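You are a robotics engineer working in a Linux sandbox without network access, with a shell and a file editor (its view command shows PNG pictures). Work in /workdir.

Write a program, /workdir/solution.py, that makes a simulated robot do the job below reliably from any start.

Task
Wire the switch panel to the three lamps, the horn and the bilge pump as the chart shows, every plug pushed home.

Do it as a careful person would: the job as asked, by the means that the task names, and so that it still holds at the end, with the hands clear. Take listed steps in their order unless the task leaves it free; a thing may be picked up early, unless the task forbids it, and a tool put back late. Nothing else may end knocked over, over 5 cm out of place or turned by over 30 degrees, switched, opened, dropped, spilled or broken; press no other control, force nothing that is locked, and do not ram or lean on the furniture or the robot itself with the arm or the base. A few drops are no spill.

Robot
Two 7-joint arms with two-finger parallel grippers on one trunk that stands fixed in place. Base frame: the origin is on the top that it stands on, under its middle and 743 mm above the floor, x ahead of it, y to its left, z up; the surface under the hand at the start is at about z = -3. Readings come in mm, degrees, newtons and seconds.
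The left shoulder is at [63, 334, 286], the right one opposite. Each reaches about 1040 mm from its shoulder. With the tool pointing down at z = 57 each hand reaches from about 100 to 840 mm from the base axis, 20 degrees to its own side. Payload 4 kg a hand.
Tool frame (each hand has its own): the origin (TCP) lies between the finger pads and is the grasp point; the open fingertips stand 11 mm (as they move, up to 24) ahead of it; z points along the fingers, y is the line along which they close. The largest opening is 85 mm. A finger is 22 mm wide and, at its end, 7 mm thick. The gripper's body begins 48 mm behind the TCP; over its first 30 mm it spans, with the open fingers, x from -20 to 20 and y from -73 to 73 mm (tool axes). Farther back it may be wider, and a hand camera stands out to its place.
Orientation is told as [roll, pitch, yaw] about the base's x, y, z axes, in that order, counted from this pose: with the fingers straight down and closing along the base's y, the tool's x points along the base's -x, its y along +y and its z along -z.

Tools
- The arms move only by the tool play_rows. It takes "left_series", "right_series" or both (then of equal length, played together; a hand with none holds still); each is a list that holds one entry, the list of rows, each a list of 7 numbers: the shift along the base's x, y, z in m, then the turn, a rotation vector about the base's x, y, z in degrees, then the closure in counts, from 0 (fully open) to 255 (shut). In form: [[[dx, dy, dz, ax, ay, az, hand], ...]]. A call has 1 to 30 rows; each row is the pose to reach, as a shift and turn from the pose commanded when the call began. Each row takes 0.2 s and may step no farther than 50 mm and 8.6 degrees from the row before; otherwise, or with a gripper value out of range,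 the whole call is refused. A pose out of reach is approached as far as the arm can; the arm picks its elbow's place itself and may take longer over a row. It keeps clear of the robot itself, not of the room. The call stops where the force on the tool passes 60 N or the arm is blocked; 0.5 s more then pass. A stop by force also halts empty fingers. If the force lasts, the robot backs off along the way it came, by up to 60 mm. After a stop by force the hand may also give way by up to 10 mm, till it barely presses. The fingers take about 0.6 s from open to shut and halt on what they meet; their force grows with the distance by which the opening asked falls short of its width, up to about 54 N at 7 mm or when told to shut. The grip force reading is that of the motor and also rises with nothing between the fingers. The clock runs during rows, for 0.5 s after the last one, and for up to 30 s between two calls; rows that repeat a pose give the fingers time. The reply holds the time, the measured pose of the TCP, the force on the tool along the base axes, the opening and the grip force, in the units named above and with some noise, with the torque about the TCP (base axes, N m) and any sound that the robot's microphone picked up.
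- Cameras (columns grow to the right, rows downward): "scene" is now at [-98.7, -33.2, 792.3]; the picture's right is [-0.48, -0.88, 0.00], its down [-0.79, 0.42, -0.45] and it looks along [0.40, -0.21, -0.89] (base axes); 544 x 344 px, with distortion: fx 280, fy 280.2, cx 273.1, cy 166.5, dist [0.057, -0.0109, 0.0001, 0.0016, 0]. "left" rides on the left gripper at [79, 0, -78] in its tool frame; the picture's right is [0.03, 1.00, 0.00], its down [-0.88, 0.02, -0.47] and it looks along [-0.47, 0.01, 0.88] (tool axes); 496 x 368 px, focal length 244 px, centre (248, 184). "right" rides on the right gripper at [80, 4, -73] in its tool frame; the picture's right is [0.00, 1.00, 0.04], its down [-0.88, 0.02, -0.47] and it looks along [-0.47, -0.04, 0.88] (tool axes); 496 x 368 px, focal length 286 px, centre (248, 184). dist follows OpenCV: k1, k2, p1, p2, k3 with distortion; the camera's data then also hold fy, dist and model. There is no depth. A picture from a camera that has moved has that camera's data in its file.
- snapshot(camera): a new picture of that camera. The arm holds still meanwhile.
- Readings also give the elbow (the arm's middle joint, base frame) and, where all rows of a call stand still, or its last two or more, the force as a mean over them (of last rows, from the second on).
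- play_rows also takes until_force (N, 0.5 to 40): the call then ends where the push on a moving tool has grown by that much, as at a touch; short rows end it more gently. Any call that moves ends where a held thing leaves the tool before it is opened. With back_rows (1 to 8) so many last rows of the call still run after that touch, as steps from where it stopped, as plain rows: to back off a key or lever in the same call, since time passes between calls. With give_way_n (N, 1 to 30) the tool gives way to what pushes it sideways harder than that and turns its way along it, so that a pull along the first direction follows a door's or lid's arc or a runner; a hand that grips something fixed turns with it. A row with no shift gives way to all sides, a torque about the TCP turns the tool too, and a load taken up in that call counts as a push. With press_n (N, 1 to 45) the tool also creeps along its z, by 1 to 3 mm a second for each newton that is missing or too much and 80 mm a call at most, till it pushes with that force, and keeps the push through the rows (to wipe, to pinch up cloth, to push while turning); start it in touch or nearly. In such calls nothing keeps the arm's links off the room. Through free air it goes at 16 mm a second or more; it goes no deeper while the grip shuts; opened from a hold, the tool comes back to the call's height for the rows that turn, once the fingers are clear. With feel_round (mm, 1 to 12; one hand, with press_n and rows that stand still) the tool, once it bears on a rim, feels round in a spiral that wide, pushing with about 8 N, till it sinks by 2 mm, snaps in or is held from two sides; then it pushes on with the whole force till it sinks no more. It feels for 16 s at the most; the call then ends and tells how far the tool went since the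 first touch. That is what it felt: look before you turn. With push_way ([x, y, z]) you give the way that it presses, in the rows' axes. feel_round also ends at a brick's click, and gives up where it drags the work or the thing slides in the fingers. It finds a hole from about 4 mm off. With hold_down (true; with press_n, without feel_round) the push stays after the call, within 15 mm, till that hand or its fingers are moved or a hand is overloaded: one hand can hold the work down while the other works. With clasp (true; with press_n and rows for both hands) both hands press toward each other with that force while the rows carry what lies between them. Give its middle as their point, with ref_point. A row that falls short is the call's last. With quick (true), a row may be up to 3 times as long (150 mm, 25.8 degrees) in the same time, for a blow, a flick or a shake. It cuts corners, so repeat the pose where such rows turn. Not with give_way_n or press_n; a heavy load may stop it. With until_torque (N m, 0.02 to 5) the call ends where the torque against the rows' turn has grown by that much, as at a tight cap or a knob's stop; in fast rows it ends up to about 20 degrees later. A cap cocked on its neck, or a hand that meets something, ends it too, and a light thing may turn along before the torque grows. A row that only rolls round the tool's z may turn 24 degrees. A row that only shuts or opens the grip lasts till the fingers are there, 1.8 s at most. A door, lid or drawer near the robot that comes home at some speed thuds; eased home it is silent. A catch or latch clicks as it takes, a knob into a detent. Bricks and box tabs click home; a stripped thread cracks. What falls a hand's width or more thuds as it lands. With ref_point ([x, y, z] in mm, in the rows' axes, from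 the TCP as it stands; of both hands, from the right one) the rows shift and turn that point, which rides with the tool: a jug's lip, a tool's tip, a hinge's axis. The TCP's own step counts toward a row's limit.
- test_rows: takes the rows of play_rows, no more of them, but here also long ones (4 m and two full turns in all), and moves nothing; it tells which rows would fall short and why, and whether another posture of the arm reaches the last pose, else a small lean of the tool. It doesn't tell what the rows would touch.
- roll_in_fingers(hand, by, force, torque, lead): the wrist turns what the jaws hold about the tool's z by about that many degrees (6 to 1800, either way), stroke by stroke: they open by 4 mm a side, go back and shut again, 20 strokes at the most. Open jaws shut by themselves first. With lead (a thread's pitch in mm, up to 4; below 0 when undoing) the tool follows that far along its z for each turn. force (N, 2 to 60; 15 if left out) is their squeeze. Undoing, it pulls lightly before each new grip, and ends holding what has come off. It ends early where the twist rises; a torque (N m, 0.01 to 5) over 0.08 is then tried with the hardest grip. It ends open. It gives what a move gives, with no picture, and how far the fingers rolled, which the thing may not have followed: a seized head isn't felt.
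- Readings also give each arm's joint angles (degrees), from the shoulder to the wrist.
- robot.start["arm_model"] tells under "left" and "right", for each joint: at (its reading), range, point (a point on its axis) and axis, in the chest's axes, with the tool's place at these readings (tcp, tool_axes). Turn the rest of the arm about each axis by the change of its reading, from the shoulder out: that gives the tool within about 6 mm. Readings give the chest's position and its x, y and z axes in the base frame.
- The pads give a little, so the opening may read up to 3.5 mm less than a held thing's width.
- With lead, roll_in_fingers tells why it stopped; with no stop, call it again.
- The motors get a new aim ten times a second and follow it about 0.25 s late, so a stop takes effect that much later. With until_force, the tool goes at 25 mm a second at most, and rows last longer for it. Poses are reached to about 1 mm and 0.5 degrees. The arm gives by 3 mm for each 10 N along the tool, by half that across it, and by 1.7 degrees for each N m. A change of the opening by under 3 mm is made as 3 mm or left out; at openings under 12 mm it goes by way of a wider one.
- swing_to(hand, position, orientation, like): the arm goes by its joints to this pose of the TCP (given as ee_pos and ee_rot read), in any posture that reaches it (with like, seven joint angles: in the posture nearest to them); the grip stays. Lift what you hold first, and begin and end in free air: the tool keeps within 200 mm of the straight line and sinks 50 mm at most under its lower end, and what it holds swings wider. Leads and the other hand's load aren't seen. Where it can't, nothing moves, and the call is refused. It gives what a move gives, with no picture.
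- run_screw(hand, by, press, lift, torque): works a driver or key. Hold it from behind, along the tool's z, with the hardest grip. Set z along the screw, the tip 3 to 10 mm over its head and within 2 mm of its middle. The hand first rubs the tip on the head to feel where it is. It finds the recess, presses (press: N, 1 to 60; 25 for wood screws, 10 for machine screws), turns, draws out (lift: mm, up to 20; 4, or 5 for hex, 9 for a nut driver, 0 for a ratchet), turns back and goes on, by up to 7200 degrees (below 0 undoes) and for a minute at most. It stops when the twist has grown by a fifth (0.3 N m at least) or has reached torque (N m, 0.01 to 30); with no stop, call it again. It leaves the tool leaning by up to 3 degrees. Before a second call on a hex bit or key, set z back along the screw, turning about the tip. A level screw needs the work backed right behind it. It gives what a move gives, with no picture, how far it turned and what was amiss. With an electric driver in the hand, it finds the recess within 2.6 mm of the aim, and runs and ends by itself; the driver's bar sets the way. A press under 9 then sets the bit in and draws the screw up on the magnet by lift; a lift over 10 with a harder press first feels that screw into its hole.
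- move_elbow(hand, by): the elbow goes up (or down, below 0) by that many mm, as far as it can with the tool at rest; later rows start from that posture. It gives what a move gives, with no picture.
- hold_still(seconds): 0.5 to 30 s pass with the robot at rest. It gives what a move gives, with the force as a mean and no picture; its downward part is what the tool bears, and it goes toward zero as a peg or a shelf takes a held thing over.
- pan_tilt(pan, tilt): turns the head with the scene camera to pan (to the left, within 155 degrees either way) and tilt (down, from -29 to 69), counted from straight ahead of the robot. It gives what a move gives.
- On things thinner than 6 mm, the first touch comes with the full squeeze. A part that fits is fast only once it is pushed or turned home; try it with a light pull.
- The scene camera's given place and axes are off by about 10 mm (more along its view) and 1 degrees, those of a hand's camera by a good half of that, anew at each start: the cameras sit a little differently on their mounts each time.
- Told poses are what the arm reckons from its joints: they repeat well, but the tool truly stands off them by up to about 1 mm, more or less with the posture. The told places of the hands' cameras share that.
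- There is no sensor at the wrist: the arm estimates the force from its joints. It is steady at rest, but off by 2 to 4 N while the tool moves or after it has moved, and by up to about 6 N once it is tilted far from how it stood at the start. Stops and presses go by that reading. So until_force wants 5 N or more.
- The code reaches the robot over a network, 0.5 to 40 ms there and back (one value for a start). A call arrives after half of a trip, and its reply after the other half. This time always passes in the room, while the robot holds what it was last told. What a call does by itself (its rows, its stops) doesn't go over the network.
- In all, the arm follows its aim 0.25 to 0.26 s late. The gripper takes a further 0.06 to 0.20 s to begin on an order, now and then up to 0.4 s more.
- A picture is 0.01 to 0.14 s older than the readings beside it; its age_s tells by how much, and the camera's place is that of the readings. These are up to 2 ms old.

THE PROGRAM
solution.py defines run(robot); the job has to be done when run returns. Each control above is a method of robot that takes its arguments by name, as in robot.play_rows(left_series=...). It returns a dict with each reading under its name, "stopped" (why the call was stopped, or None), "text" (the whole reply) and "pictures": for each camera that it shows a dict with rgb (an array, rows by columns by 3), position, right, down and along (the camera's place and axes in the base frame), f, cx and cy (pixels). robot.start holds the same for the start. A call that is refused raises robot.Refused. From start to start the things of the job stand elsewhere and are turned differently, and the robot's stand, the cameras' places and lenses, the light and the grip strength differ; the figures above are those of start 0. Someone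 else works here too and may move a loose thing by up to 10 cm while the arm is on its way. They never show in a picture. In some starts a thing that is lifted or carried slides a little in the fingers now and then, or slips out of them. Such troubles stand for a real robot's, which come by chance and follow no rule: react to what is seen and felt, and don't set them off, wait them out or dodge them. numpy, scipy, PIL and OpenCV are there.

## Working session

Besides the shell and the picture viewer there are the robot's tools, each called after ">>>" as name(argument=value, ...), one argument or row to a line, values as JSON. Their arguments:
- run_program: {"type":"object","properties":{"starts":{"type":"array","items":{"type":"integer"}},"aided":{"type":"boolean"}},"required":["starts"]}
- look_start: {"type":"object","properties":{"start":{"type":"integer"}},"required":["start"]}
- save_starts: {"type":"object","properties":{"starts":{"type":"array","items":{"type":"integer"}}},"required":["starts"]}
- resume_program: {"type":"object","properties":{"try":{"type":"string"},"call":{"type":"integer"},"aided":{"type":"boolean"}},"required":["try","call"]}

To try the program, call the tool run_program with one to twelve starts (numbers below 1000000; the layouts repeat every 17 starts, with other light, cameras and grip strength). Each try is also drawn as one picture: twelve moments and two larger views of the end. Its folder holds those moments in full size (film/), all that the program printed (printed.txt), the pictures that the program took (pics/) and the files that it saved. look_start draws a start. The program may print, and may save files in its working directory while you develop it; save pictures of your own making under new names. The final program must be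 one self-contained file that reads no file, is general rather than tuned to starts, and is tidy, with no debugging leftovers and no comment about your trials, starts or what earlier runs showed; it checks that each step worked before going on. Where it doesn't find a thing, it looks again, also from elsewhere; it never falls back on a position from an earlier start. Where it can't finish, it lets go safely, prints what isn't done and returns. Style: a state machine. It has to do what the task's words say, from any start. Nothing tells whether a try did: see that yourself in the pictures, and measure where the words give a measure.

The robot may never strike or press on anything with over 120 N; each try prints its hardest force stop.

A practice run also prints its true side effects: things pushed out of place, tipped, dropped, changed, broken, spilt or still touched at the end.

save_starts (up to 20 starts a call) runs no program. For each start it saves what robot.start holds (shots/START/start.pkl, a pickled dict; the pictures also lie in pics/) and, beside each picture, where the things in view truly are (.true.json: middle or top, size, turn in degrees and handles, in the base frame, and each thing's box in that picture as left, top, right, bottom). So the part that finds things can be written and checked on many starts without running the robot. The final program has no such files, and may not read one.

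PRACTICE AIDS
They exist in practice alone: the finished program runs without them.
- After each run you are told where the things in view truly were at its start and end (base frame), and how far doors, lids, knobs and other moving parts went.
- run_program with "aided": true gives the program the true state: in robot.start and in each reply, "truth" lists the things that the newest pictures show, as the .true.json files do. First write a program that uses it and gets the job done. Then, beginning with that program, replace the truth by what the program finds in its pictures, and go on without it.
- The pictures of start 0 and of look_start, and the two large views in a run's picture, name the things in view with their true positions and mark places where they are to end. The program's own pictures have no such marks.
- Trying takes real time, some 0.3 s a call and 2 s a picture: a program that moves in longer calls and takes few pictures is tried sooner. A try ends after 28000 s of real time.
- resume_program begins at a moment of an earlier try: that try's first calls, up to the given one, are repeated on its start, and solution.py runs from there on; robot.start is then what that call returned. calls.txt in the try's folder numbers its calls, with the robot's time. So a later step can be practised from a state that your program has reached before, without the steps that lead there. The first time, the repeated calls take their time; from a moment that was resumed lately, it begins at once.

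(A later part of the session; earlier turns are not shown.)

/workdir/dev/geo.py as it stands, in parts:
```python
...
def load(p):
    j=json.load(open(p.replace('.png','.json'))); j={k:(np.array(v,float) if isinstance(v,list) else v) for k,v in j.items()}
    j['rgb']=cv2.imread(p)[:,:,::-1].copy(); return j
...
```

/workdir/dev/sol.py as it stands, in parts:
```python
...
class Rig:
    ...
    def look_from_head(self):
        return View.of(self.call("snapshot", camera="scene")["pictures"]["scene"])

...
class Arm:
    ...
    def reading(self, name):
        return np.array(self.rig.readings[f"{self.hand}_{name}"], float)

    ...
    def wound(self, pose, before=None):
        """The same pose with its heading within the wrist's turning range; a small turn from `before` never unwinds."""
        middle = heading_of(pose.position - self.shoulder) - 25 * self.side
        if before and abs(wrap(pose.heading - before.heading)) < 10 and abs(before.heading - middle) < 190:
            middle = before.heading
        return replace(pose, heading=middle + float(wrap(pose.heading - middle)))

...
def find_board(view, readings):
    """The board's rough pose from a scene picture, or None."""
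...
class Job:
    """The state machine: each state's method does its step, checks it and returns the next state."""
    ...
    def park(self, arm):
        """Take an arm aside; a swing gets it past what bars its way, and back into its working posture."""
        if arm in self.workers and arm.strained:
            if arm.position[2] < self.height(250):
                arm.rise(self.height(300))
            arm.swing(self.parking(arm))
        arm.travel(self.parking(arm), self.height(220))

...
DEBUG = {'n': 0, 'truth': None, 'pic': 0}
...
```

```bash
cd /workdir && wc -l src/* && cat src/20_arm.py
```

```text
   23 src/00_head.py
  133 src/10_geometry.py
  372 src/20_arm.py
  112 src/30_board.py
   83 src/35_sockets.py
  107 src/40_chart.py
  214 src/50_leads.py
  425 src/60_plan.py
  404 src/70_job.py
 1873 total


# ---------------------------------------------------------------------------- the arms

SHOULDERS = {"left": np.array([60.0, 330.0, 286.0]), "right": np.array([60.0, -330.0, 286.0])}
UPPER_ARM, FOREARM, WRIST_TO_TCP = 421.0, 314.4, 309.6
WRIST_RANGE = (262.0, 715.0)
FULL_GAP = 85.0
# The arms' bases and the mast, and how far ahead a hand passes them however it is turned.
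POSTS, PAST_POSTS = np.array([SHOULDERS["left"][:2], SHOULDERS["right"][:2], (0.0, 0.0)]), 270.0
# The elbow's swivel for reaching the whole table, and for a push that the wrist's joints have to share.
ELBOW_OUT, ELBOW_BRACED = 55.0, 30.0


def finger_reach(gap):
    """How far the fingertips stand ahead of the TCP at this opening."""
    return float(np.interp(gap, (0, 15, 31, 52, 68, 85), (24.4, 24.4, 23.6, 20.8, 16.9, 11.0)))


def gripper_solids(tcp, tool, gap, margin=0.0):
    """The fingers and the gripper's body as convex solids."""
    half, tip = gap / 2, finger_reach(gap) + margin
    solids = [box((-38, 38), (-45, 45), (-140, -48 + margin))]
    for side in (-1, 1):
        def level(width, inner, outer, z):
            return box((-width - margin, width + margin), (side * (inner - margin), side * (outer + margin)), (z,))
        solids.append(np.vstack([level(11, half, half + 7, tip), level(11, half, half + 14, tip - 38)]))
        solids.append(np.vstack([level(14, half, half + 30, tip - 37), level(19, half / 3, 66, -72)]))
    return [tcp + corners @ tool.T for corners in solids]


def behind_fingers(view, margin):
    """The pixels of a hand camera's view that its own fingers hide."""
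    return view.outline(gripper_solids(view.tcp, view.tool, view.gap, margin)[1:])


def robot_solids(readings):
    """The mast and both arms as generous convex solids."""
    ball = np.vstack([np.eye(3), -np.eye(3), box(*[(-0.6, 0.6)] * 3)])
    limbs = [(np.zeros(3), 200 * UP, 80), (np.array([-30.0, 0.0, 0.0]), np.array([-600.0, 0.0, 0.0]), 150)]
    for hand in HANDS:
        shoulder, elbow = SHOULDERS[hand], np.array(readings[hand + "_elbow"])
        tcp = np.array(readings[hand + "_ee_pos"])
        ahead = (turn("xyz", *readings[hand + "_ee_rot"]) @ TOOL_DOWN)[:, 2]
        wrist = tcp - WRIST_TO_TCP * ahead
        limbs += [(shoulder * (1, 1, 0), shoulder, 85), (shoulder, elbow, 65), (elbow, wrist, 60),
                  (wrist, tcp, 55), (tcp - 150 * ahead, tcp - 40 * ahead, 100)]
    return [np.vstack([a + radius * ball, b + radius * ball]) for a, b, radius in limbs]


def clears_posts(tcp, tool):
    """Whether a hand and its camera keep off the mast and both arm bases."""
    rim = tcp + np.array([(0, 50, -70), (0, -50, -70), (90, 0, -80), (55, 45, -165), (55, -45, -165),
                          (-40, 0, -150)]) @ tool.T
    return np.linalg.norm(rim[:, None, :2] - POSTS, axis=-1).min() > 85


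def wrist_distance(hand, position, tool):
    return float(np.linalg.norm(position - WRIST_TO_TCP * tool[:, 2] - SHOULDERS[hand]))


def elbow_circle(wrist):
    """The circle on which the elbow can lie, from the shoulder: its middle, its top and its left."""
    distance = np.linalg.norm(wrist)
    line = wrist / distance
    foot = min((UPPER_ARM ** 2 - FOREARM ** 2 + distance ** 2) / (2 * distance), UPPER_ARM - 1)
    top = UP - line * line[2]
    top *= np.sqrt(UPPER_ARM ** 2 - foot ** 2) / np.linalg.norm(top)
    return line * foot, top, np.cross(top, line)


def swivel_of(hand, readings):
    """How far the elbow is swung outward from its highest place."""
    tool = turn("xyz", *readings[hand + "_ee_rot"]) @ TOOL_DOWN
    _, top, left = elbow_circle(readings[hand + "_ee_pos"] - WRIST_TO_TCP * tool[:, 2] - SHOULDERS[hand])
    elbow = readings[hand + "_elbow"] - SHOULDERS[hand]
    return heading_of((elbow @ top, elbow @ left * np.sign(SHOULDERS[hand][1])))


def joints_for(hand, position, tool):
    """Approximate joint angles for a pose, with the elbow swung out and the wrist flipped."""
    if hand == "right":
        mirror = np.diag([1.0, -1.0, 1.0])
        position, tool = mirror @ position, mirror @ tool @ mirror
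    wrist = position - WRIST_TO_TCP * tool[:, 2] - SHOULDERS["left"]
    middle, top, left = elbow_circle(wrist)
    elbow = middle + along(ELBOW_OUT)[:2] @ (top, left)
    q1, q2 = heading_of(elbow), np.degrees(np.arccos(elbow[2] / UPPER_ARM))
    forearm = turn("ZY", q1, q2).T @ (wrist - elbow)
    q3, q4 = heading_of(forearm), np.degrees(np.arccos(forearm[2] / np.linalg.norm(forearm)))
    rest = (turn("ZY", q1, q2) @ turn("ZY", q3, q4)).T @ tool
    q5, q6 = heading_of(rest[:, 2]), np.degrees(np.arccos(np.clip(rest[2, 2], -1, 1)))
    q7 = heading_of((rest[2, 0], -rest[2, 1]))
    return wrap([-q1, q2, q3, q4, q5 + 180, -q6, q7 + 180])


@dataclass
class Pose:
    position: np.ndarray
    heading: float
    roll: float = 0.0
    pitch: float = 0.0

    @property
    def axes(self):
        return tool_axes(self.heading, self.roll, self.pitch)

    def shifted(self, by):
        return replace(self, position=self.position + by)

    def at_height(self, z):
        return replace(self, position=np.array([*self.position[:2], z]))


class Rig:
    """The robot and its latest readings."""

    def __init__(self, robot):
        self.robot = robot
        self.readings = dict(robot.start)
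        self.sounds = ""

    def call(self, control, **arguments):
        try:
            reply = getattr(self.robot, control)(**arguments)
        except self.robot.Refused as refusal:
            raise Trouble(f"{control} was refused: {refusal}") from refusal
        if "clock" in reply:
            self.readings = reply
        self.sounds += str(reply.get("heard", ""))
        trace_call(control, arguments, reply)  # DEBUG
        return reply

    def look_from_head(self):
        return View.of(self.call("snapshot", camera="scene")["pictures"]["scene"])

    def turn_head(self, target):
        line = target - np.array(self.robot.start["pictures"]["scene"]["position"])
        tilt = np.degrees(np.arctan2(-line[2], np.linalg.norm(line[:2])))
        self.call("pan_tilt", pan=heading_of(line), tilt=float(min(tilt, 68.0)))


class Arm:
    """One arm with its gripper and hand camera."""

    def __init__(self, rig, hand):
        self.rig, self.hand = rig, hand
        self.side = 1.0 if hand == "left" else -1.0
        self.shoulder = SHOULDERS[hand]
        self.asked_gap, self.barred = FULL_GAP, False
        self.aim_position, self.aim_axes = self.position, self.axes
        self.pose = self.measured_pose()
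        self.camera_place = (rig.robot.start["pictures"][hand]["position"] - self.position) @ self.axes

    def reading(self, name):
        return np.array(self.rig.readings[f"{self.hand}_{name}"], float)

    @property
    def position(self):
        return self.reading("ee_pos")

    @property
    def axes(self):
        return turn("xyz", *self.reading("ee_rot")) @ TOOL_DOWN

    @property
    def gap(self):
        return float(self.reading("finger_gap"))

    @property
    def force(self):
        return self.reading("contact_force")

    @property
    def flipped(self):
        return self.reading("joint angles")[5] < 0

    def measured_pose(self, near_heading=0.0):
        heading, roll, pitch = Rotation.from_matrix(self.axes @ TOOL_DOWN).as_euler("ZXY", degrees=True)
        return Pose(self.position, near_heading + float(wrap(heading - near_heading)), roll, pitch)

    def wound(self, pose, before=None):
        """The same pose with its heading within the wrist's turning range; a small turn from `before` never unwinds."""
        middle = heading_of(pose.position - self.shoulder) - 25 * self.side
        if before and abs(wrap(pose.heading - before.heading)) < 10 and abs(before.heading - middle) < 190:
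            middle = before.heading
        return replace(pose, heading=middle + float(wrap(pose.heading - middle)))

    def reaches(self, pose):
        axes = pose.axes
        return (WRIST_RANGE[0] <= wrist_distance(self.hand, pose.position, axes) <= WRIST_RANGE[1]
                and clears_posts(pose.position, axes))

    def leaned(self, pose):
        """The pose's axes, leaned just enough about the TCP to keep the wrist in range."""
        axes = pose.axes
        for _ in range(45):
            distance = wrist_distance(self.hand, pose.position, axes)
            missing = np.clip(distance, *WRIST_RANGE) - distance
            if abs(missing) < 0.2:
                break
            pivot = np.cross(pose.position - self.shoulder, axes[:, 2])
            angle = np.clip(missing / WRIST_TO_TCP, -0.02, 0.02)
            axes = Rotation.from_rotvec(pivot / np.linalg.norm(pivot) * angle).as_matrix() @ axes
        return axes

    def viewpoint(self, target, distance, heading, roll, pitch, off_axis):
        """A pose within reach, near these angles, whose camera sees `target` at `off_axis` from the tool's z."""
        sight = self.camera_place + distance * turn("y", -off_axis)[:, 2]
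        changes = itertools.product((0, -20, 20, -40, 40), range(-42, 43, 6), range(-20, 21, 10))
        for change in sorted(changes, key=lambda change: np.linalg.norm(change)):
            angles = np.add((heading, roll, pitch), change)
            pose = Pose(target - tool_axes(*angles) @ sight, *angles)
            if self.reaches(pose):
                return pose
        raise Trouble(f"the {self.hand} hand cannot look at that place")

    def route(self, poses, step, turn_step=7.0):
        """Steps of at most one row each through the poses, as (pose, axes)."""
        steps, last, last_axes = [], self.pose, self.aim_axes
        for pose in poses:
            pose = self.wound(pose, last)
            start = np.array([*last.position, last.heading, last.roll, last.pitch])
            change = np.array([*pose.position, pose.heading, pose.roll, pose.pitch]) - start
            count = int(np.ceil(max(np.linalg.norm(change[:3]) / step, np.linalg.norm(change[3:]) / turn_step)))
            for share in np.arange(1, count + 1) / count:
                values = start + share * change
                last = Pose(values[:3], *values[3:])
                swing = Rotation.from_matrix(self.leaned(last) @ last_axes.T).as_rotvec(degrees=True)
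                parts = max(int(np.ceil(np.linalg.norm(swing) / 8.2)), 1)
                before = steps[-1][0].position if steps else self.pose.position
                for part in np.arange(1, parts + 1) / parts:
                    axes = Rotation.from_rotvec(swing * part, degrees=True).as_matrix() @ last_axes
                    steps.append((replace(last, position=before + part * (last.position - before)), axes))
                last_axes = steps[-1][1]
        return steps or [(last, last_axes)]

    def across(self, start, end):
        """The way from one pose to another: straight, or round the posts where it would come too near to them."""
        if all(clears_posts(pose.position, axes) for pose, axes in self.route((start, end), 40.0)):
            return [start, end]
        return [start, *(pose.shifted((max(PAST_POSTS - pose.position[0], 0), 0, 0)) for pose in (start, end)), end]

    def series(self, steps):
        counts = 255 if self.asked_gap <= 0 else int(np.clip(round((85.4 - self.asked_gap) / 0.336), 0, 255))
        rows = [[*((pose.position - self.aim_position) / 1000).tolist(),
                 *Rotation.from_matrix(axes @ self.aim_axes.T).as_rotvec(degrees=True).tolist(), counts]
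                for pose, axes in steps]
        return {self.hand + "_series": [rows]}

    def play(self, steps, **options):
        """Play up to 30 rows; True if the last one was reached with no stop."""
        reply = self.rig.call("play_rows", **self.series(steps), **options)
        self.pose, self.aim_axes = steps[-1]
        self.aim_position = self.pose.position
        self.barred = "out of reach" in reply["text"]
        if reply.get("stopped") or self.barred:
            nearest = min(steps, key=lambda step: np.linalg.norm(step[0].position - self.position)
                          + angle_between(step[1], self.axes))[0]
            self.take_measured_pose(nearest.heading)
            return False
        return True

    def take_measured_pose(self, near_heading):
        self.pose, self.aim_position, self.aim_axes = self.measured_pose(near_heading), self.position, self.axes

    def move(self, *poses, gap=None, step=40.0, **options):
        """Go through the poses; True if the last one was reached."""
        self.asked_gap = self.asked_gap if gap is None else gap
        steps, rows = self.route(poses, step), min(int(320 / step), 30)
        for first in range(0, len(steps), rows):
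            if first:
                self.mind_elbow()
            if not self.play(steps[first:first + rows], **options):
                return False
        # Stops leave the robot's aim slightly off the one kept here; the readings pull it back.
        miss = self.position - self.aim_position
        share = 1.0 if np.linalg.norm(miss) > 3 and np.linalg.norm(self.force) < 5 else 0.35
        twist = Rotation.from_matrix(self.axes @ self.aim_axes.T).as_rotvec()
        self.aim_position = self.aim_position + share * miss
        self.aim_axes = Rotation.from_rotvec(share * twist).as_matrix() @ self.aim_axes
        return np.linalg.norm(miss) < 6

    def go(self, *poses, **options):
        if not self.move(*poses, **options):
            raise Trouble(f"the {self.hand} hand did not get there")

    def travel(self, pose, floor, gap=None):
        """Go to a pose through free air, no lower than `floor` on the way across."""
        self.mind_elbow()
        way = self.across(*(end.at_height(max(end.position[2], floor)) for end in (self.pose, pose)))
        self.go(*way, pose, gap=gap)

    def rise(self, z):
        """Go up to a height, stepping aside first where the robot itself is in the way."""
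        for aside in [np.zeros(3)] + [70 * along(heading) for heading in (0, 45, -45, 90, -90, 180)]:
            clear = self.pose.shifted(aside)
            steps = self.route((clear, clear.at_height(z)), 40.0)[:30]
            if "fall short" not in self.rig.call("test_rows", **self.series(steps))["text"]:
                self.play(steps)
                return

    @property
    def strained(self):
        """Whether the arm's last move fell short or it has left the posture in which it reaches the whole table."""
        return self.barred or not (self.flipped and 20 < swivel_of(self.hand, self.rig.readings) < 115)

    def swivel_elbow(self, wanted):
        swivel = swivel_of(self.hand, self.rig.readings)
        _, top, _ = elbow_circle(self.position - WRIST_TO_TCP * self.axes[:, 2] - self.shoulder)
        by = top[2] * (along(wanted)[0] - along(swivel)[0])
        if abs(by) > 15 and swivel > 0:
            self.rig.call("move_elbow", hand=self.hand, by=float(by))

    def mind_elbow(self):
        """Keep the elbow swung out, where all joints of the flipped wrist are far from their ends."""
        if self.flipped and abs(swivel_of(self.hand, self.rig.readings) - ELBOW_OUT) > 16:
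            self.swivel_elbow(ELBOW_OUT)

    def nudge(self, *shifts, toward=None):
        """Shift the aim through these offsets, turning it by what the tool's measured axes lack of `toward`."""
        lack = Rotation.from_matrix((self.axes if toward is None else toward) @ self.axes.T).as_rotvec(degrees=True)
        axes = Rotation.from_rotvec(np.clip(lack, -4.5, 4.5), degrees=True).as_matrix() @ self.aim_axes
        return self.play([(replace(self.pose, position=self.aim_position + shift), axes) for shift in shifts])

    def pivot(self, point, axes):
        """Turn the tool about a point until it has these axes."""
        swing = Rotation.from_matrix(axes @ self.axes.T).as_rotvec()
        turns = Rotation.from_rotvec(np.linspace(0.25, 1, 4)[:, None] * swing).as_matrix()
        self.play([(replace(self.pose, position=point + part @ (self.aim_position - point)), part @ self.aim_axes)
                   for part in turns])

    def feel_round(self, way):
        """Press what is held this way and let it feel for a hole."""
        self.play([(replace(self.pose, position=self.aim_position), self.aim_axes)] * 11,
                  press_n=26, feel_round=7, push_way=way.tolist())
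        self.take_measured_pose(self.pose.heading)

    def withdraw(self, distance):
        """Draw the fingers back along their length, giving way to any cord that has caught on them."""
        top = self.pose.shifted(-distance * self.axes[:, 2])
        for limit in (10, 10, 15, 25, 40):
            before = self.force
            if self.move(top, step=15.0, until_force=limit):
                return
            start = self.position
            self.move(self.pose.shifted(45 * along(heading_of(self.force - before))), step=15.0, until_force=15)
            top = top.shifted(self.position - start + 25 * UP)
        raise Trouble(f"the {self.hand} hand is caught")

    def relax(self):
        """Bring the aim back to where the tool is, so that it presses no more."""
        pose = self.measured_pose(self.pose.heading)
        halfway = Rotation.from_matrix([self.aim_axes, self.axes]).mean().as_matrix()
        self.play([(replace(pose, position=(self.aim_position + self.position) / 2), halfway), (pose, self.axes)])

    def set_gap(self, gap):
        self.asked_gap = gap
        self.nudge(np.zeros(3), np.zeros(3))

    def swing(self, pose):
        """Go to a pose with the wrist flipped, so that it turns freely either way about plugs that point outward."""
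        axes = pose.axes
        self.rig.call("swing_to", hand=self.hand, position=pose.position.tolist(),
                      orientation=Rotation.from_matrix(axes @ TOOL_DOWN).as_euler("xyz", degrees=True).tolist(),
                      like=joints_for(self.hand, pose.position, axes).tolist())
        self.take_measured_pose(self.wound(pose).heading)
        self.barred = False

    def look(self):
        picture = self.rig.call("snapshot", camera=self.hand)["pictures"][self.hand]
        return View.of(picture, hand=self.hand, tcp=self.position, tool=self.axes, gap=self.gap)
```

```bash
cd /workdir && sed -n 1,330p src/70_job.py
```

```text
# ---------------------------------------------------------------------------- the job

MOST_SETBACKS, MOST_SURVEYS = 25, 60
MOST_SETBACKS, MOST_SURVEYS = 10, 32  # DEBUG
TRAVEL_HEIGHT, CARRY_HEIGHT, CLEAR_OF_CORDS, STAND_OFF = 115.0, 66.0, 160.0, 17.0
# A plug's way home while its pin is just clear of the face, and once it has sunk into the hole.
PIN_CLEAR, PIN_SUNK = 13.0, 6.5
# Views of the panel that fix the board and a hand's camera: heading from the board's, roll, pitch, distance.
PANEL_VIEWS = ((0, 0, -20, 200), (35, 0, -20, 195), (-35, 0, -20, 195), (0, -22, -20, 200), (0, 0, -35, 235),
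               (0, 22, -20, 200))
# Views of the table before the board, and more for when a plug is not found: x, y, pitch.
TABLE_VIEWS = ((-150, -210, 5), (-150, -40, 25), (-150, 130, 5), (-150, 300, 25))
MORE_VIEWS = ((-170, -330, 25), (-260, -120, 25), (-260, 45, 35), (-260, 210, 25), (-170, 420, 15))


class State(enum.Enum):
    LOCATE = enum.auto()
    CALIBRATE = enum.auto()
    READ_CHART = enum.auto()
    SURVEY = enum.auto()
    GRASP = enum.auto()
    CARRY = enum.auto()
    FIND_HOLE = enum.auto()
    PUSH = enum.auto()
    RELEASE = enum.auto()
    LAY_DOWN = enum.auto()
    RECOVER = enum.auto()
    FINISH = enum.auto()
    END = enum.auto()


class Job:
    """The state machine: each state's method does its step, checks it and returns the next state."""

    def __init__(self, robot):
        self.rig = Rig(robot)
        self.arms = [Arm(self.rig, hand) for hand in HANDS]
        self.workers, self.arm = [], None
        self.board, self.mounts, self.wiring = None, None, None
        self.chart_readings, self.snapped, self.filled = [], {}, {}
        self.tried, self.snagged = [], []
        self.planner, self.move, self.hold = None, None, None
        self.straight, self.idle_force = None, None
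        self.setbacks, self.surveys, self.last_trouble = 0, 0, None

    def run(self):
        state = State.LOCATE
        while state is not State.END:
            log(state.name)  # DEBUG
            try:
                state = getattr(self, state.name.lower())()
            except Trouble as trouble:
                self.last_trouble = trouble
                log('TROUBLE', trouble)  # DEBUG
                self.setbacks += 1
                if state is State.FINISH:
                    state = State.FINISH if self.setbacks <= MOST_SETBACKS + 5 else State.END
                elif self.setbacks <= MOST_SETBACKS or state in (State.CARRY, State.FIND_HOLE, State.PUSH):
                    state = State.RECOVER
                else:
                    state = State.FINISH
        self.report()

    def report(self):
        unwired = [colour for colour in COLOURS if list(self.filled.values()).count(colour) < 2]
        if unwired:
            print(f"Not wired: {', '.join(unwired)}. Last setback: {self.last_trouble}.")
        else:
            print("All five leads are wired.")

    # ---- helpers

    def height(self, above_table):
        return self.board.origin[2] + above_table

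    def parking(self, arm):
        bearing, distance, height = (35, 340, 350) if arm in self.workers else (-12, 300, 430)
        return Pose(arm.shoulder * (1, 1, 0) + distance * along(bearing * arm.side) + height * UP, 0.0)

    def park(self, arm):
        """Take an arm aside; a swing gets it past what bars its way, and back into its working posture."""
        if arm in self.workers and arm.strained:
            if arm.position[2] < self.height(250):
                arm.rise(self.height(300))
            arm.swing(self.parking(arm))
        arm.travel(self.parking(arm), self.height(220))

    def take_turn(self, arm):
        """Give the table to this arm, parking the other one."""
        if self.arm not in (None, arm):
            self.park(self.arm)
        self.arm = arm

    def view_of(self, target, distance, heading, roll, pitch, off_axis):
        """A picture of a place in the board frame, from the hand whose turn it is."""
        pose = self.arm.viewpoint(self.board.world(target), distance, self.board.heading + heading, roll, pitch,
                                  off_axis)
        far = np.linalg.norm(pose.position - self.arm.position) > 120
        self.arm.travel(pose, self.height(160 if far else 0), FULL_GAP)
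        return self.arm.look()

    def sight(self, view, **options):
        return Sight(view.corrected(self.mounts[view.hand]), self.board, **options)

    def look_over_table(self, places):
        aside = 25 * (self.surveys % 3 - 1)
        places = places[::-1] if self.board.local(self.arm.position)[1] > 45 else places
        return [self.sight(self.view_of((x, y + aside, 0), 350, 0, 0, pitch, 17)) for x, y, pitch in places]

    def check_seats(self, sights):
        """A socket is filled if its plug snapped home, is still seen there and was not heard to pop out."""
        seats = {socket: seat(self.board, colour, socket) for socket, colour in self.snapped.items()}
        seen = {socket for socket, plug in seats.items() if not is_missing(sights, plug)}
        newly_gone = (set(seats) - seen) & set(self.filled)
        if "pop" in self.rig.sounds and seen and not newly_gone:
            log(' stand out', {s: round(stand_out(sights, self.board, seats[s]), 1) for s in seen})  # DEBUG
            del self.snapped[max(seen, key=lambda socket: stand_out(sights, self.board, seats[socket]))]
        self.rig.sounds = ""
        self.filled = {socket: colour for socket, colour in self.snapped.items() if socket in seen}

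    def holding(self):
        return self.hold is not None and (self.move.grip.on_cord or self.arm.gap > self.move.grip.width / 3)

    def pose_for(self, plug, roll=0.0):
        grip = self.move.grip
        return carrying(plug, self.hold, roll, grip.pose.pitch - grip.plug.pitch)

    def home(self):
        return seat(self.board, self.move.grip.plug.colour, self.move.socket)

    def way_home(self):
        return self.home().position - self.arm.position - self.arm.axes @ self.hold

    def press(self, limit, give):
        """Push inward step by step up to a force or the plug's snap, yielding sideways by `give` mm a newton."""
        inward = along(self.board.heading)
        for _ in range(20):
            force = self.arm.force - self.idle_force
            missing = limit + force @ inward
            if missing < 1 or "snap" in self.rig.sounds or self.way_home() @ inward < -8:
                break
            step = np.clip(missing / 5 + 1.5, 0, 4.5) * inward + give * (force - force @ inward * inward)
            if not self.arm.nudge(step / 2, step, toward=self.straight):
                break

    def draw_along(self, *poses, step=20.0, tries=1):
        """Carry what is held through the poses, gently; False if its cord holds it back."""
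        arrived = all(any(self.arm.move(pose, step=step, until_force=10) for _ in range(tries)) for pose in poses)
        if not self.holding():
            raise Trouble(f"the {self.move.grip.plug.colour} lead slipped out of the fingers")
        if not arrived:
            self.snagged.append(self.move.grip)
        return arrived

    def lower(self, pose):
        """Lower what is held to the table or the first touch, but stay above anything seen under the fingers."""
        under_fingers = self.move.place.world(box(np.arange(-24, 15, 3), (-16, -12, -8, 8, 12, 16), (0,)))
        taken = np.nan_to_num(self.sight(self.arm.look()).at("taken", under_fingers[None])).mean()
        log(' way left', 'under %.2f' % taken, {})  # DEBUG
        if self.arm.move(pose.shifted(20 * UP), step=2.5, until_force=7) and taken < 0.12:
            self.arm.move(pose, step=1.5, until_force=6)

    def let_go(self, rise):
        """Open the fingers a little and draw them up out of the leads."""
        self.hold = None
        self.arm.set_gap(max(self.arm.gap + 9, 14))
        self.arm.withdraw(rise)

    # ---- states

    def locate(self):
        """Find the board from the head, and put the arms that can work at it into their working posture."""
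        for target in (None, (450, 0, 0), (400, -250, 0), (400, 250, 0), (650, -50, 0)):
            if target:
                self.rig.turn_head(np.array(target, float))
            self.board = find_board(self.rig.look_from_head(), self.rig.readings)
            if self.board:
                break
        else:
            for arm in self.arms:
                arm.go(self.parking(arm))
            raise Trouble("the board is not in view")
        self.workers = [arm for arm in reversed(self.arms) if self.board.local(arm.shoulder)[0] < 0]
        for arm in sorted(self.arms, key=lambda arm: -arm.side * arm.position[1]):
            self.park(arm)
        self.arm = None
        self.rig.turn_head(self.board.world((0, 45, 0)))
        self.board = replace(find_board(self.rig.look_from_head(), self.rig.readings) or self.board, scale=1.0)
        return State.CALIBRATE

    def calibrate(self):
        """Measure the sockets and the hand cameras' mounts from several views of the sockets."""
        rough, sightings = self.board, []
        mounts = dict.fromkeys(HANDS, np.zeros(6))
        for arm in self.workers:
            self.take_turn(arm)
            devices = [y for y in (np.mean(DEVICE_SOCKETS[:3]), np.mean(DEVICE_SOCKETS[3:]))
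                       if len(self.workers) == 1 or y * arm.side > 0]
            for y, (heading, roll, pitch, distance) in [(0, view) for view in PANEL_VIEWS] + [
                    (y, (0, 0, -20, 220)) for y in devices]:
                distance += 25 * (self.setbacks % 3)
                view = self.view_of((0, y, SOCKET_HEIGHT), distance, heading, roll, pitch, 27)
                pixels = (sight_sockets(view.corrected(mounts[arm.hand]), self.board, 22) if sightings
                          else first_sighting(view, rough))
                keep('socket', view=view, board=self.board); log(' sockets', list(pixels))  # DEBUG
                if pixels:
                    sightings.append((view, pixels))
                    self.board, mounts, miss = adjust(rough, sightings)
            if sum(view.hand == arm.hand for view, _ in sightings) < 4 or miss > 1.0:
                raise Trouble("the views of the sockets do not agree")
        self.mounts = mounts
        log(' board', self.board.origin, self.board.heading, self.board.scale, miss, mounts)  # DEBUG
        return State.READ_CHART

    def read_chart(self):
        """Read which lead joins which two sockets, until two looks from different places agree."""
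        self.take_turn(self.workers[-1 - self.setbacks // 3 % len(self.workers)])
        looks = len(self.chart_readings) + self.setbacks
        aside = (looks + 1) % 3 - 1
        views = [self.view_of((13, y + 20 * aside, BLOCK_TOP), 260, 0, 0, 0, 15) for y in (-240, 0, 285)]
        views.append(self.view_of(CHART_NAMES + (0, 50 * aside - 20, 0), 370 + 15 * (looks % 5), 0, 0, -32, 14))
        *labels, chart = [view.corrected(self.mounts[view.hand]) for view in views]
        keep('chart', view=chart, labels=labels, board=self.board)  # DEBUG
        wiring = wiring_from(read_chart(chart, self.board), read_labels(labels, self.board))
        log(' wiring', wiring, DEBUG['likeness'].max(0).round(2).tolist())  # DEBUG
        if wiring not in self.chart_readings:
            self.chart_readings.append(wiring)
            return State.READ_CHART
        self.wiring = wiring
        return State.SURVEY

    def survey(self):
        """See which plugs are home and where the others lie, and choose the next move."""
        self.move = None
        self.surveys += 1
        if not self.arm.flipped:
            self.park(self.arm)
        sights = self.look_over_table(TABLE_VIEWS)
        self.check_seats(sights)
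        if len(self.filled) == 2 * len(COLOURS) or self.surveys > MOST_SURVEYS or self.setbacks > MOST_SETBACKS:
            keep_survey(self, sights)  # DEBUG
            return State.FINISH
        seated = [seat(self.board, colour, socket) for socket, colour in self.filled.items()]
        survey = Survey(sights, self.board, seated)
        if len(survey.plugs + seated) < 2 * len(COLOURS):
            survey = Survey(sights + self.look_over_table(MORE_VIEWS), self.board, seated)
        keep_survey(self, survey.sights)  # DEBUG
        self.planner = Planner(survey, self.workers, self.wiring, self.filled, self.tried, self.snagged)
        self.move = self.planner.next_move(self.arm)
        if self.move is None:
            self.take_turn(self.workers[self.surveys % len(self.workers)])
            raise Trouble("no loose plug can be taken")
        log_move(self)  # DEBUG
        return State.GRASP

    def grasp(self):
        """Look again from close above, then take the plug or cord."""
        grip, arm = self.move.grip, self.move.grip.arm
        self.take_turn(arm)
        arm.travel(grip.pose.shifted(-HOVER * grip.pose.axes[:, 2]), self.height(TRAVEL_HEIGHT), grip.gap)
        arm.mind_elbow()
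        sight = self.sight(arm.look(), hidden_value=0.0)
        keep('close', view=sight.view)  # DEBUG
        plug = (fit_cord(sight, grip.plug) if grip.on_cord
                else refit_plug([sight] + self.planner.survey.sights, self.board, grip.plug))
        log_fit(self, plug)  # DEBUG
        if plug.likeness < 0.5 or np.linalg.norm((plug.position - grip.plug.position)[:2]) > 7:
            raise Trouble(f"the {plug.colour} lead is not where it was seen")
        hold = (grip.plug.position - grip.pose.position) @ grip.pose.axes
        pose = carrying(plug, hold, grip.pose.roll, grip.pose.pitch + plug.pitch - grip.plug.pitch)
        grip = self.move.grip = replace(grip, plug=plug, pose=pose)
        arm.go(grip.pose.shifted(-(HOVER - 8) * grip.pose.axes[:, 2]))
        arm.move(grip.pose, step=5.0, until_force=7)
        if np.linalg.norm(arm.position - grip.pose.position) > 3:
            raise Trouble("the fingers met something on the way down")
        arm.set_gap(0)
        # A plug that lies on an edge is held across its diagonal, and a cord all but vanishes in the pads.
        if arm.gap > 1.5 * grip.width or arm.gap < 0.85 * grip.width and not grip.on_cord:
            raise Trouble(f"the fingers closed to {arm.gap:.1f} mm, not on the {grip.plug.colour} lead alone")
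        self.hold = (grip.plug.position - arm.position) @ arm.axes * (1, 0, 1) + SETTLING
        self.snapped = {socket: colour for socket, colour in self.snapped.items()
                        if socket != self.move.socket and not sits_in(self.board, grip.plug, socket)}
        return State.LAY_DOWN if self.move.socket is None else State.CARRY

    def carry(self):
        """Bring the plug before its socket, over the other leads."""
        home = self.home()
        inward, start = along(home.heading), self.arm.pose
        roll = roll_at(self.arm, self.board, home, self.hold, self.pose_for(home).pitch)
        if roll is None:
            raise Trouble("the socket is out of reach with this hold")
        if sits_in(self.board, self.move.grip.plug, self.move.socket):
            self.straight, self.idle_force = self.pose_for(home, start.roll).axes, self.arm.force
            self.arm.pivot(self.board.sockets()[self.move.socket], self.straight)
            return State.PUSH
        before = self.pose_for(home, roll).shifted(-STAND_OFF * inward)
        self.straight = before.axes
        lifted, over = (pose.at_height(self.height(CARRY_HEIGHT + GRIP_DEPTH)) for pose in (start, before))
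        back = min(-75 - self.board.local(start.position)[0], 0) * inward
        way = self.arm.across(lifted.shifted(back), over.shifted(-45 * inward))
        if not self.draw_along(lifted, *way, over, before, tries=2):
            raise Trouble("the cord holds the plug back")
        log_held(self, self.sight(self.arm.look(), hidden_value=0.0))  # DEBUG
        return State.FIND_HOLE

    def find_hole(self):
        """Line the pin up, set it on the socket's rim and circle with it so that it settles in the middle."""
        arm, inward, left = self.arm, along(self.board.heading), along(self.board.heading + 90)
        for _ in range(3):
            miss = self.way_home() - PIN_CLEAR * inward
            if np.linalg.norm(np.cross(miss, inward)) < 0.3 and abs(miss @ inward) < 2:
                break
            arm.nudge(miss, toward=self.straight)
        self.idle_force = arm.force
        self.press(6, 0.0)
        arm.nudge(*[min(1.5 + angle / 300, 3.4) * along(angle)[:2] @ (left, UP) for angle in range(0, 860, 36)],
                  np.zeros(3))
        log(' way left', round(self.way_home() @ inward, 1), {})  # DEBUG
        return State.PUSH

    def push(self):
        """Push the plug till it snaps home: straight, then after feeling round, then leaning in case it lies askew."""
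        arm, inward, straight = self.arm, along(self.board.heading), self.straight
        for attempt, lean in enumerate((0, 0, -5, -10, 5)):
            outside = self.way_home() @ inward > PIN_SUNK
            if outside and attempt > 1 or not self.holding():
                break
            if attempt == 1:
```

```bash
cd /workdir && sed -n 330,410p src/70_job.py; cat dev/build.sh; cat dev/exp_stuck.py; ls runs/041_start170133/pics | head
```

```text
            if attempt == 1:
                if not outside:
                    continue
                arm.feel_round(inward)
                log(' way left', 'felt', {})  # DEBUG
            if attempt == 3:
                arm.swivel_elbow(ELBOW_BRACED)
            self.straight = straight @ turn("y", lean)
            if attempt:
                arm.pivot(self.board.sockets()[self.move.socket], self.straight)
            self.press(46, 0.2)
            arm.relax()
            log(' way left', round(self.way_home() @ inward, 1), self.rig.sounds)  # DEBUG
            if "snap" in self.rig.sounds:
                log(' hole', -self.way_home() @ turn("z", self.board.heading))  # DEBUG
                return State.RELEASE
        raise Trouble(f"the {self.move.grip.plug.colour} plug did not snap home")

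    def release(self):
        """Let go of the plug that is home."""
        self.snapped[self.move.socket] = self.filled[self.move.socket] = self.move.grip.plug.colour
        self.let_go(HOVER)
        return State.SURVEY

    def lay_down(self):
        """Leave what is held at a free place on the table."""
        grip, arm = self.move.grip, self.arm
        place = self.pose_for(self.move.place).shifted(2 * UP)
        if self.move.dragged:
            arrived = self.draw_along(arm.pose.shifted(6 * UP), place.shifted(4 * UP))
        else:
            back = min(-50 - self.board.local(arm.position)[0], 0) * along(self.board.heading)
            if back.any():
                arm.move(arm.pose.shifted(back), step=5.0, until_force=40)
                self.rig.sounds = ""
            height = self.height(CARRY_HEIGHT + GRIP_DEPTH)
            arrived = self.draw_along(*arm.across(arm.pose.at_height(height), place.at_height(height)), step=2.5)
            if arrived:
                self.lower(place)
        self.tried.append(grip)
        self.let_go(HOVER if arrived else CLEAR_OF_CORDS)
        return State.SURVEY

    def recover(self):
        """Free the hand after a setback and take the job up again where it stands."""
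        if self.mounts is None:
            return State.LOCATE
        if self.wiring is None:
            return State.READ_CHART
        if self.move and self.holding() and self.move.socket is not None:
            grip = self.move.grip
            held_back = bool(self.snagged) and self.snagged[-1] is grip
            self.move = not held_back and self.planner.setting_aside(grip) or Move(0.0, grip, place=grip.plug)
            return State.LAY_DOWN
        if self.move:
            self.tried.append(self.move.grip)
        self.move = None
        if self.arm.asked_gap == 0 or self.arm.position[2] < self.height(70):
            self.let_go(CLEAR_OF_CORDS if self.hold is not None else HOVER)
        if self.arm.strained:
            self.park(self.arm)
        return State.SURVEY

    def finish(self):
        """Let go of anything held and take the hands clear."""
        if self.arm:
            if self.arm.asked_gap == 0:
                self.let_go(CLEAR_OF_CORDS)
            self.take_turn(None)
        return State.END


def run(robot):
    DEBUG['live'] = True  # DEBUG
    Job(robot).run()
#!/bin/bash
# dev/build.sh [final|EXTRA.py] : solution.py from src/*.py; lines ending in "# DEBUG" and dev/debug.py only in dev builds
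cd /workdir
if [ "$1" = final ]; then cat src/*.py | grep -v '# DEBUG$' > solution.py
else cat src/*.py dev/debug.py $1 > solution.py; fi
cat src/*.py dev/debug.py > dev/sol.py
python3 -m py_compile solution.py

def run(robot):
    DEBUG['live'] = True
    robot.start['pictures'] = {h: robot.snapshot(camera=h)['pictures'][h] for h in ('left', 'scene', 'right')}
    rig = Rig(robot); arm = Arm(rig, 'right'); arm.asked_gap = 0; arm.pose = arm.wound(arm.pose)
    arm.move(replace(arm.pose.at_height(42), roll=0, pitch=0), step=2.5, until_force=10); arm.look()
    out = []
    for k in range(12):
        arm.nudge(-2 * UP); out.append(f"{arm.position[2]:.0f}:{arm.force[2]:.0f}" + (rig.readings['stopped'] or '')[55:85])
        if k in (4, 8): arm.look()
        if arm.force[2] > 25 or rig.readings['stopped']: break
    arm.look(); print(*out)
000_left.json
000_left.png
000_right.json
000_right.png
000_scene.json
000_scene.png
001_scene.json
001_scene.png
006_scene.json
006_scene.png
```

View /workdir/runs/041_start170133/film.png

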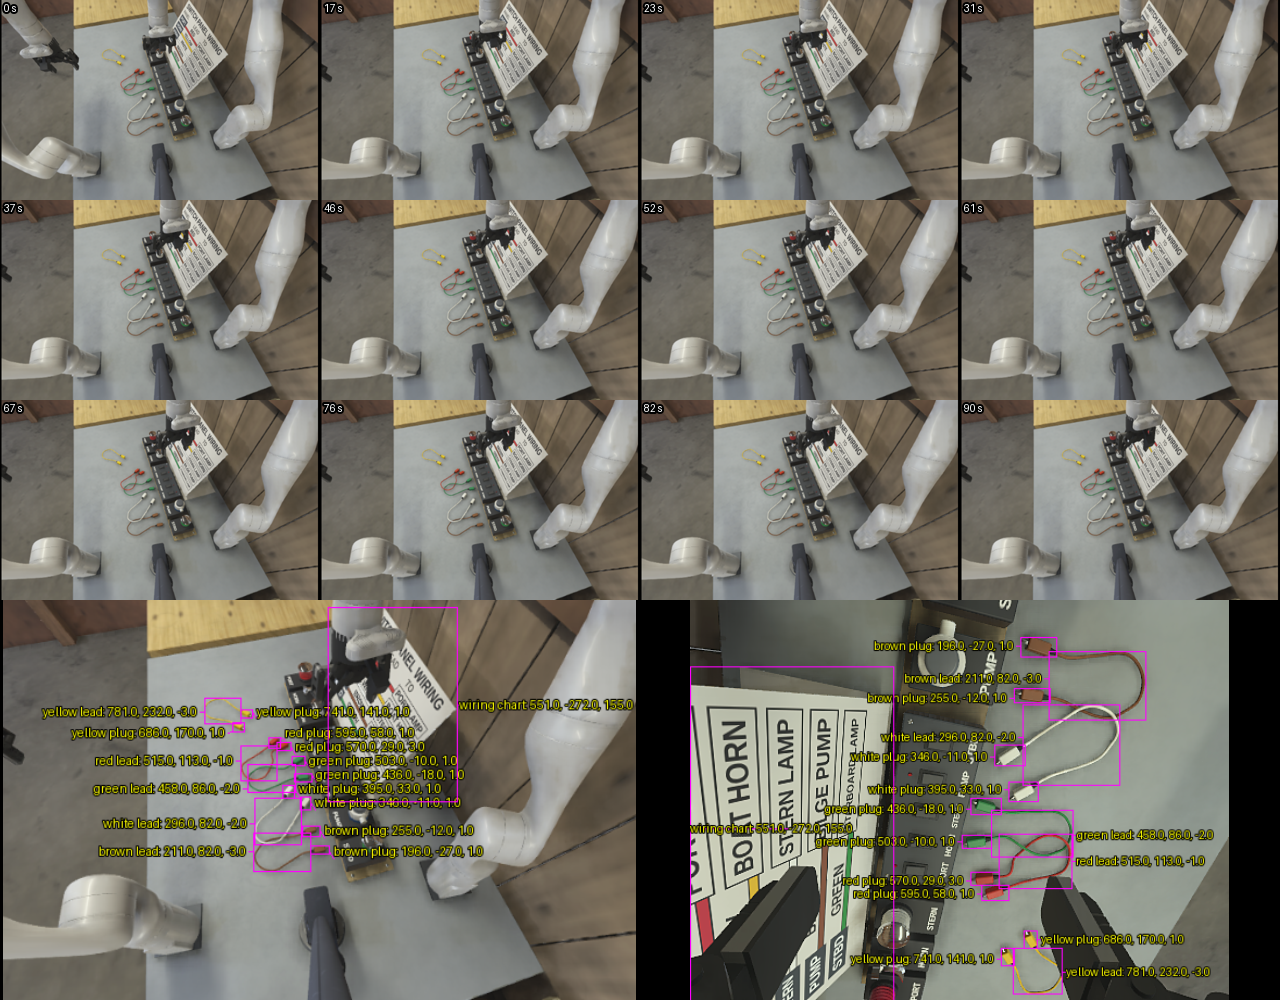

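```bash
cd /workdir && cat > dev/exp_stuck.py <<'EOF'

def run(robot):
    DEBUG['live'] = True
    robot.start['pictures'] = {h: robot.snapshot(camera=h)['pictures'][h] for h in ('left', 'scene', 'right')}
    job = Job(robot); rig = job.rig; arm = job.arms[1]
    print(arm.hand, arm.pose, arm.wound(arm.pose).heading, arm.reading('joint angles'), arm.reading('elbow'))
    job.board = find_board(rig.look_from_head(), rig.readings)
    job.workers = [job.arms[0]]
    try:
        job.park(arm)
    except Trouble as t:
        print(t, rig.readings['stopped'], rig.readings['text'][:900])
    print(arm.pose, arm.reading('joint angles'), arm.reading('elbow'))
EOF
dev/build.sh dev/exp_stuck.py; cat runs/041_start170133/pics/000_right.json | head -c 700; python3 - <<'EOF'
import pickle,glob
f=sorted(glob.glob('/workdir/shots/*/start.pkl'))
print(len(f))
s=pickle.load(open(f[0],'rb'))
for j in s['arm_model']['right']['joints'] if 'joints' in s['arm_model']['right'] else s['arm_model']['right']: print(j)
EOF
```

```text
{"position": [374.5, -76.9, 351.1], "right": [-0.0661, 0.9976, 0.0233], "down": [0.912, 0.0509, 0.4069], "along": [0.4047, 0.0481, -0.9132], "f": 273.9, "cx": 248.0, "cy": 184.0, "age_s": 0.096}33
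at
range
point
axis
slides
tcp
tool_axes
```

>>> resume_program(
  try="041_start170133",
  call=3,
)

```text
start 170133: the program ran to its end; ended at 19 s after 5 calls; force stops 0; side effects: none; picture: runs/042_start170133/film.png
truly, at the start (base frame, mm): red lead middle [515.0, 113.0, -1.0]; red plug middle [595.0, 58.0, 1.0], turned -143.0 degrees; red plug middle [570.0, 29.0, 3.0], turned -153.0 degrees; yellow lead middle [781.0, 232.0, -3.0]; yellow plug middle [741.0, 141.0, 1.0], turned 135.0 degrees; yellow plug middle [686.0, 170.0, 1.0], turned 136.0 degrees; white lead middle [296.0, 82.0, -2.0]; white plug middle [395.0, 33.0, 1.0], turned -131.0 degrees; white plug middle [346.0, -11.0, 1.0], turned -128.0 degrees; brown lead middle [211.0, 82.0, -3.0]; brown plug middle [255.0, -12.0, 1.0], turned -171.0 degrees; brown plug middle [196.0, -27.0, 1.0], turned -179.0 degrees; green lead middle [458.0, 86.0, -2.0]; green plug middle [503.0, -10.0, 1.0], turned -153.0 degrees; green plug middle [436.0, -18.0, 1.0], turned 179.0 degrees; wiring chart middle [551.0, -272.0, 155.0], turned -174.0 degrees
truly, at the end (base frame, mm): red lead middle [515.0, 113.0, -1.0]; red plug middle [595.0, 58.0, 1.0], turned -143.0 degrees; red plug middle [570.0, 29.0, 3.0], turned -153.0 degrees; yellow lead middle [781.0, 232.0, -3.0]; yellow plug middle [741.0, 141.0, 1.0], turned 135.0 degrees; yellow plug middle [686.0, 170.0, 1.0], turned 136.0 degrees; white lead middle [296.0, 82.0, -2.0]; white plug middle [395.0, 33.0, 1.0], turned -131.0 degrees; white plug middle [346.0, -11.0, 1.0], turned -128.0 degrees; brown lead middle [211.0, 82.0, -3.0]; brown plug middle [255.0, -12.0, 1.0], turned -171.0 degrees; brown plug middle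 [196.0, -27.0, 1.0], turned -179.0 degrees; green lead middle [458.0, 86.0, -2.0]; green plug middle [503.0, -10.0, 1.0], turned -153.0 degrees; green plug middle [436.0, -18.0, 1.0], turned 179.0 degrees; wiring chart middle [551.0, -272.0, 155.0], turned -174.0 degrees
right Pose(position=array([453.2, -80.7, 271.3]), heading=0.0, roll=np.float64(0.0), pitch=np.float64(-0.1)) -7.105427357601002e-15 [ -5.7  39.9 -70.6  82.6  37.7  83.4 115.4] [ 323.  -366.   611.9]
the right hand did not get there stopped in row 3 (right hand): the arm was blocked; the commanded pose is now the measured one clock: 19.3
left_ee_pos: [338.3, 524.5, 350.6]
left_ee_rot: [-0.2, 0.3, 0.1]
left_contact_force: [0.1, -0.2, -0.5]
left_moment: [0.03, 0.05, 0.11]
left_finger_gap: 85.2
left_grip_force: 0.0
left_joint angles: [-93.3, 37.3, -103.3, 92.7, -143.9, -96.2, -9.0]
left_elbow: [31.9, 579.1, 623.9]
right_ee_pos: [429.6, -116.6, 305.4]
right_ee_rot: [0.1, -0.5, 1.0]
right_contact_force: [-0.6, -0.1, -0.7]
right_moment: [0.13, -0.01, 0.01]
right_finger_gap: 85.2
right_grip_force: 0.1
right_joint angles: [-12.5, 31.5, -70.1, 85.8, 30.0, 83.1, 122.8]
right_elbow: [267.1, -386.0, 647.9]
right joints allow a turn about the tool's z of: [330.0, -80.0]
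the right upper arm leant on something, up to 37 N
chest position: [-0.0, -0.2, 285.8]
chest axes: [[1.0, 0.0, 0.0], [0.0, 1.0, 0.0], [0.0, 0.0, 1.0]]
head pan, tilt: [-9.7, 60.7]
stops so far: 1
stopped in row 3 (right hand): the arm was blocked; the comm
Pose(position=array([ 429.6, -116.6,  305.4]), heading=np.float64(1.0008726544358524), roll=np.float64(0.09999619230256061), pitch=np.float64(-0.5000007615058535)) [-12.5  31.5 -70.1  85.8  30.   83.1 122.8] [ 267.1 -386.   647.9]
```

```bash
cd /workdir && grep -n "def trace_call" -A22 dev/debug.py; grep -l "leant" -r runs --include=*.txt | head -20; ls runs/040_start*/ | head -20
```

```text
31:def trace_call(control, a, r):
32-    DEBUG['n'] += 1
33-    if r.get('truth'): DEBUG['truth'] = r['truth']
34-    if 'clock' not in r: return
35-    h = a.get('hand') or ('left' if 'left_series' in a else 'right')
36-    extra = {k: v for k, v in r.items() if 'heard' in k or 'went' in k or 'reach' in k}
37-    log(f"   #{DEBUG['n']} t{r['clock']} {control[:5]} {h[0]}", r[h+'_ee_pos'], r[h+'_ee_rot'], 'F', r[h+'_contact_force'], 'g', r[h+'_finger_gap'],
38-        'q', ','.join(str(int(x)) for x in r[h+'_joint angles']), 'sw', int(swivel_of(h, r)),
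39-        [k for k in a if 'series' not in k and control == 'play_rows'] or '', (r['stopped'] or '')[:110], extra or '')
40-def _P(b, p): return f"{p.colour[0]}({','.join(str(int(round(x))) for x in b.local(p.position))} h{wrap(p.heading-b.heading):.0f} p{p.pitch:.0f} L{p.likeness:.2f})"
41-def _true(p):
42-    T = [t for t in DEBUG['truth'] or [] if t['name'] == p.colour + ' plug']
43-    if not T: return ''
44-    t = min(T, key=lambda t: np.linalg.norm(t['centre'] - p.position))
45-    return f"true-est {(t['centre'] - p.position) @ turn('z', p.heading)} yaw {wrap(t['yaw'] + 90 - p.heading):.0f} tilt {t.get('tilt')}"
46-def _M(b, m):
47-    g = m.grip
48-    return (f"{m.cost:.1f} {g.arm.hand[0]} {_P(b, g.plug)} w{g.width:.0f} a{(g.pose.position + 20 * g.pose.axes[:, 2] - g.plug.position) @ g.plug.frame[:, 0]:.0f} g{g.gap:.0f} r{g.pose.roll:.0f} p{g.pose.pitch:.0f} c{g.cost:.1f} -> "
49-            + (str(m.socket) if m.place is None else _P(b, m.place)) + ' FETCH' * bool(g.on_cord and not m.dragged))
50-def log_moves(pl, moves):
51-    log(' plugs', *[_P(pl.board, p) for p in pl.survey.plugs]); DEBUG['moves'] = moves
52-def log_move(job): log(' MOVE', _M(job.board, job.move))
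53-def log_fit(job, p): log(' fit', _P(job.board, p), _true(p))
runs/042_start170133/printed.txt
runs/040_start85017/:
calls.txt
film
film.png
kept.pkl
log.txt
pics
printed.txt
solution.py

runs/040_start86734/:
calls.txt
film
film.png
kept.pkl
log.txt
pics
printed.txt
solution.py
```

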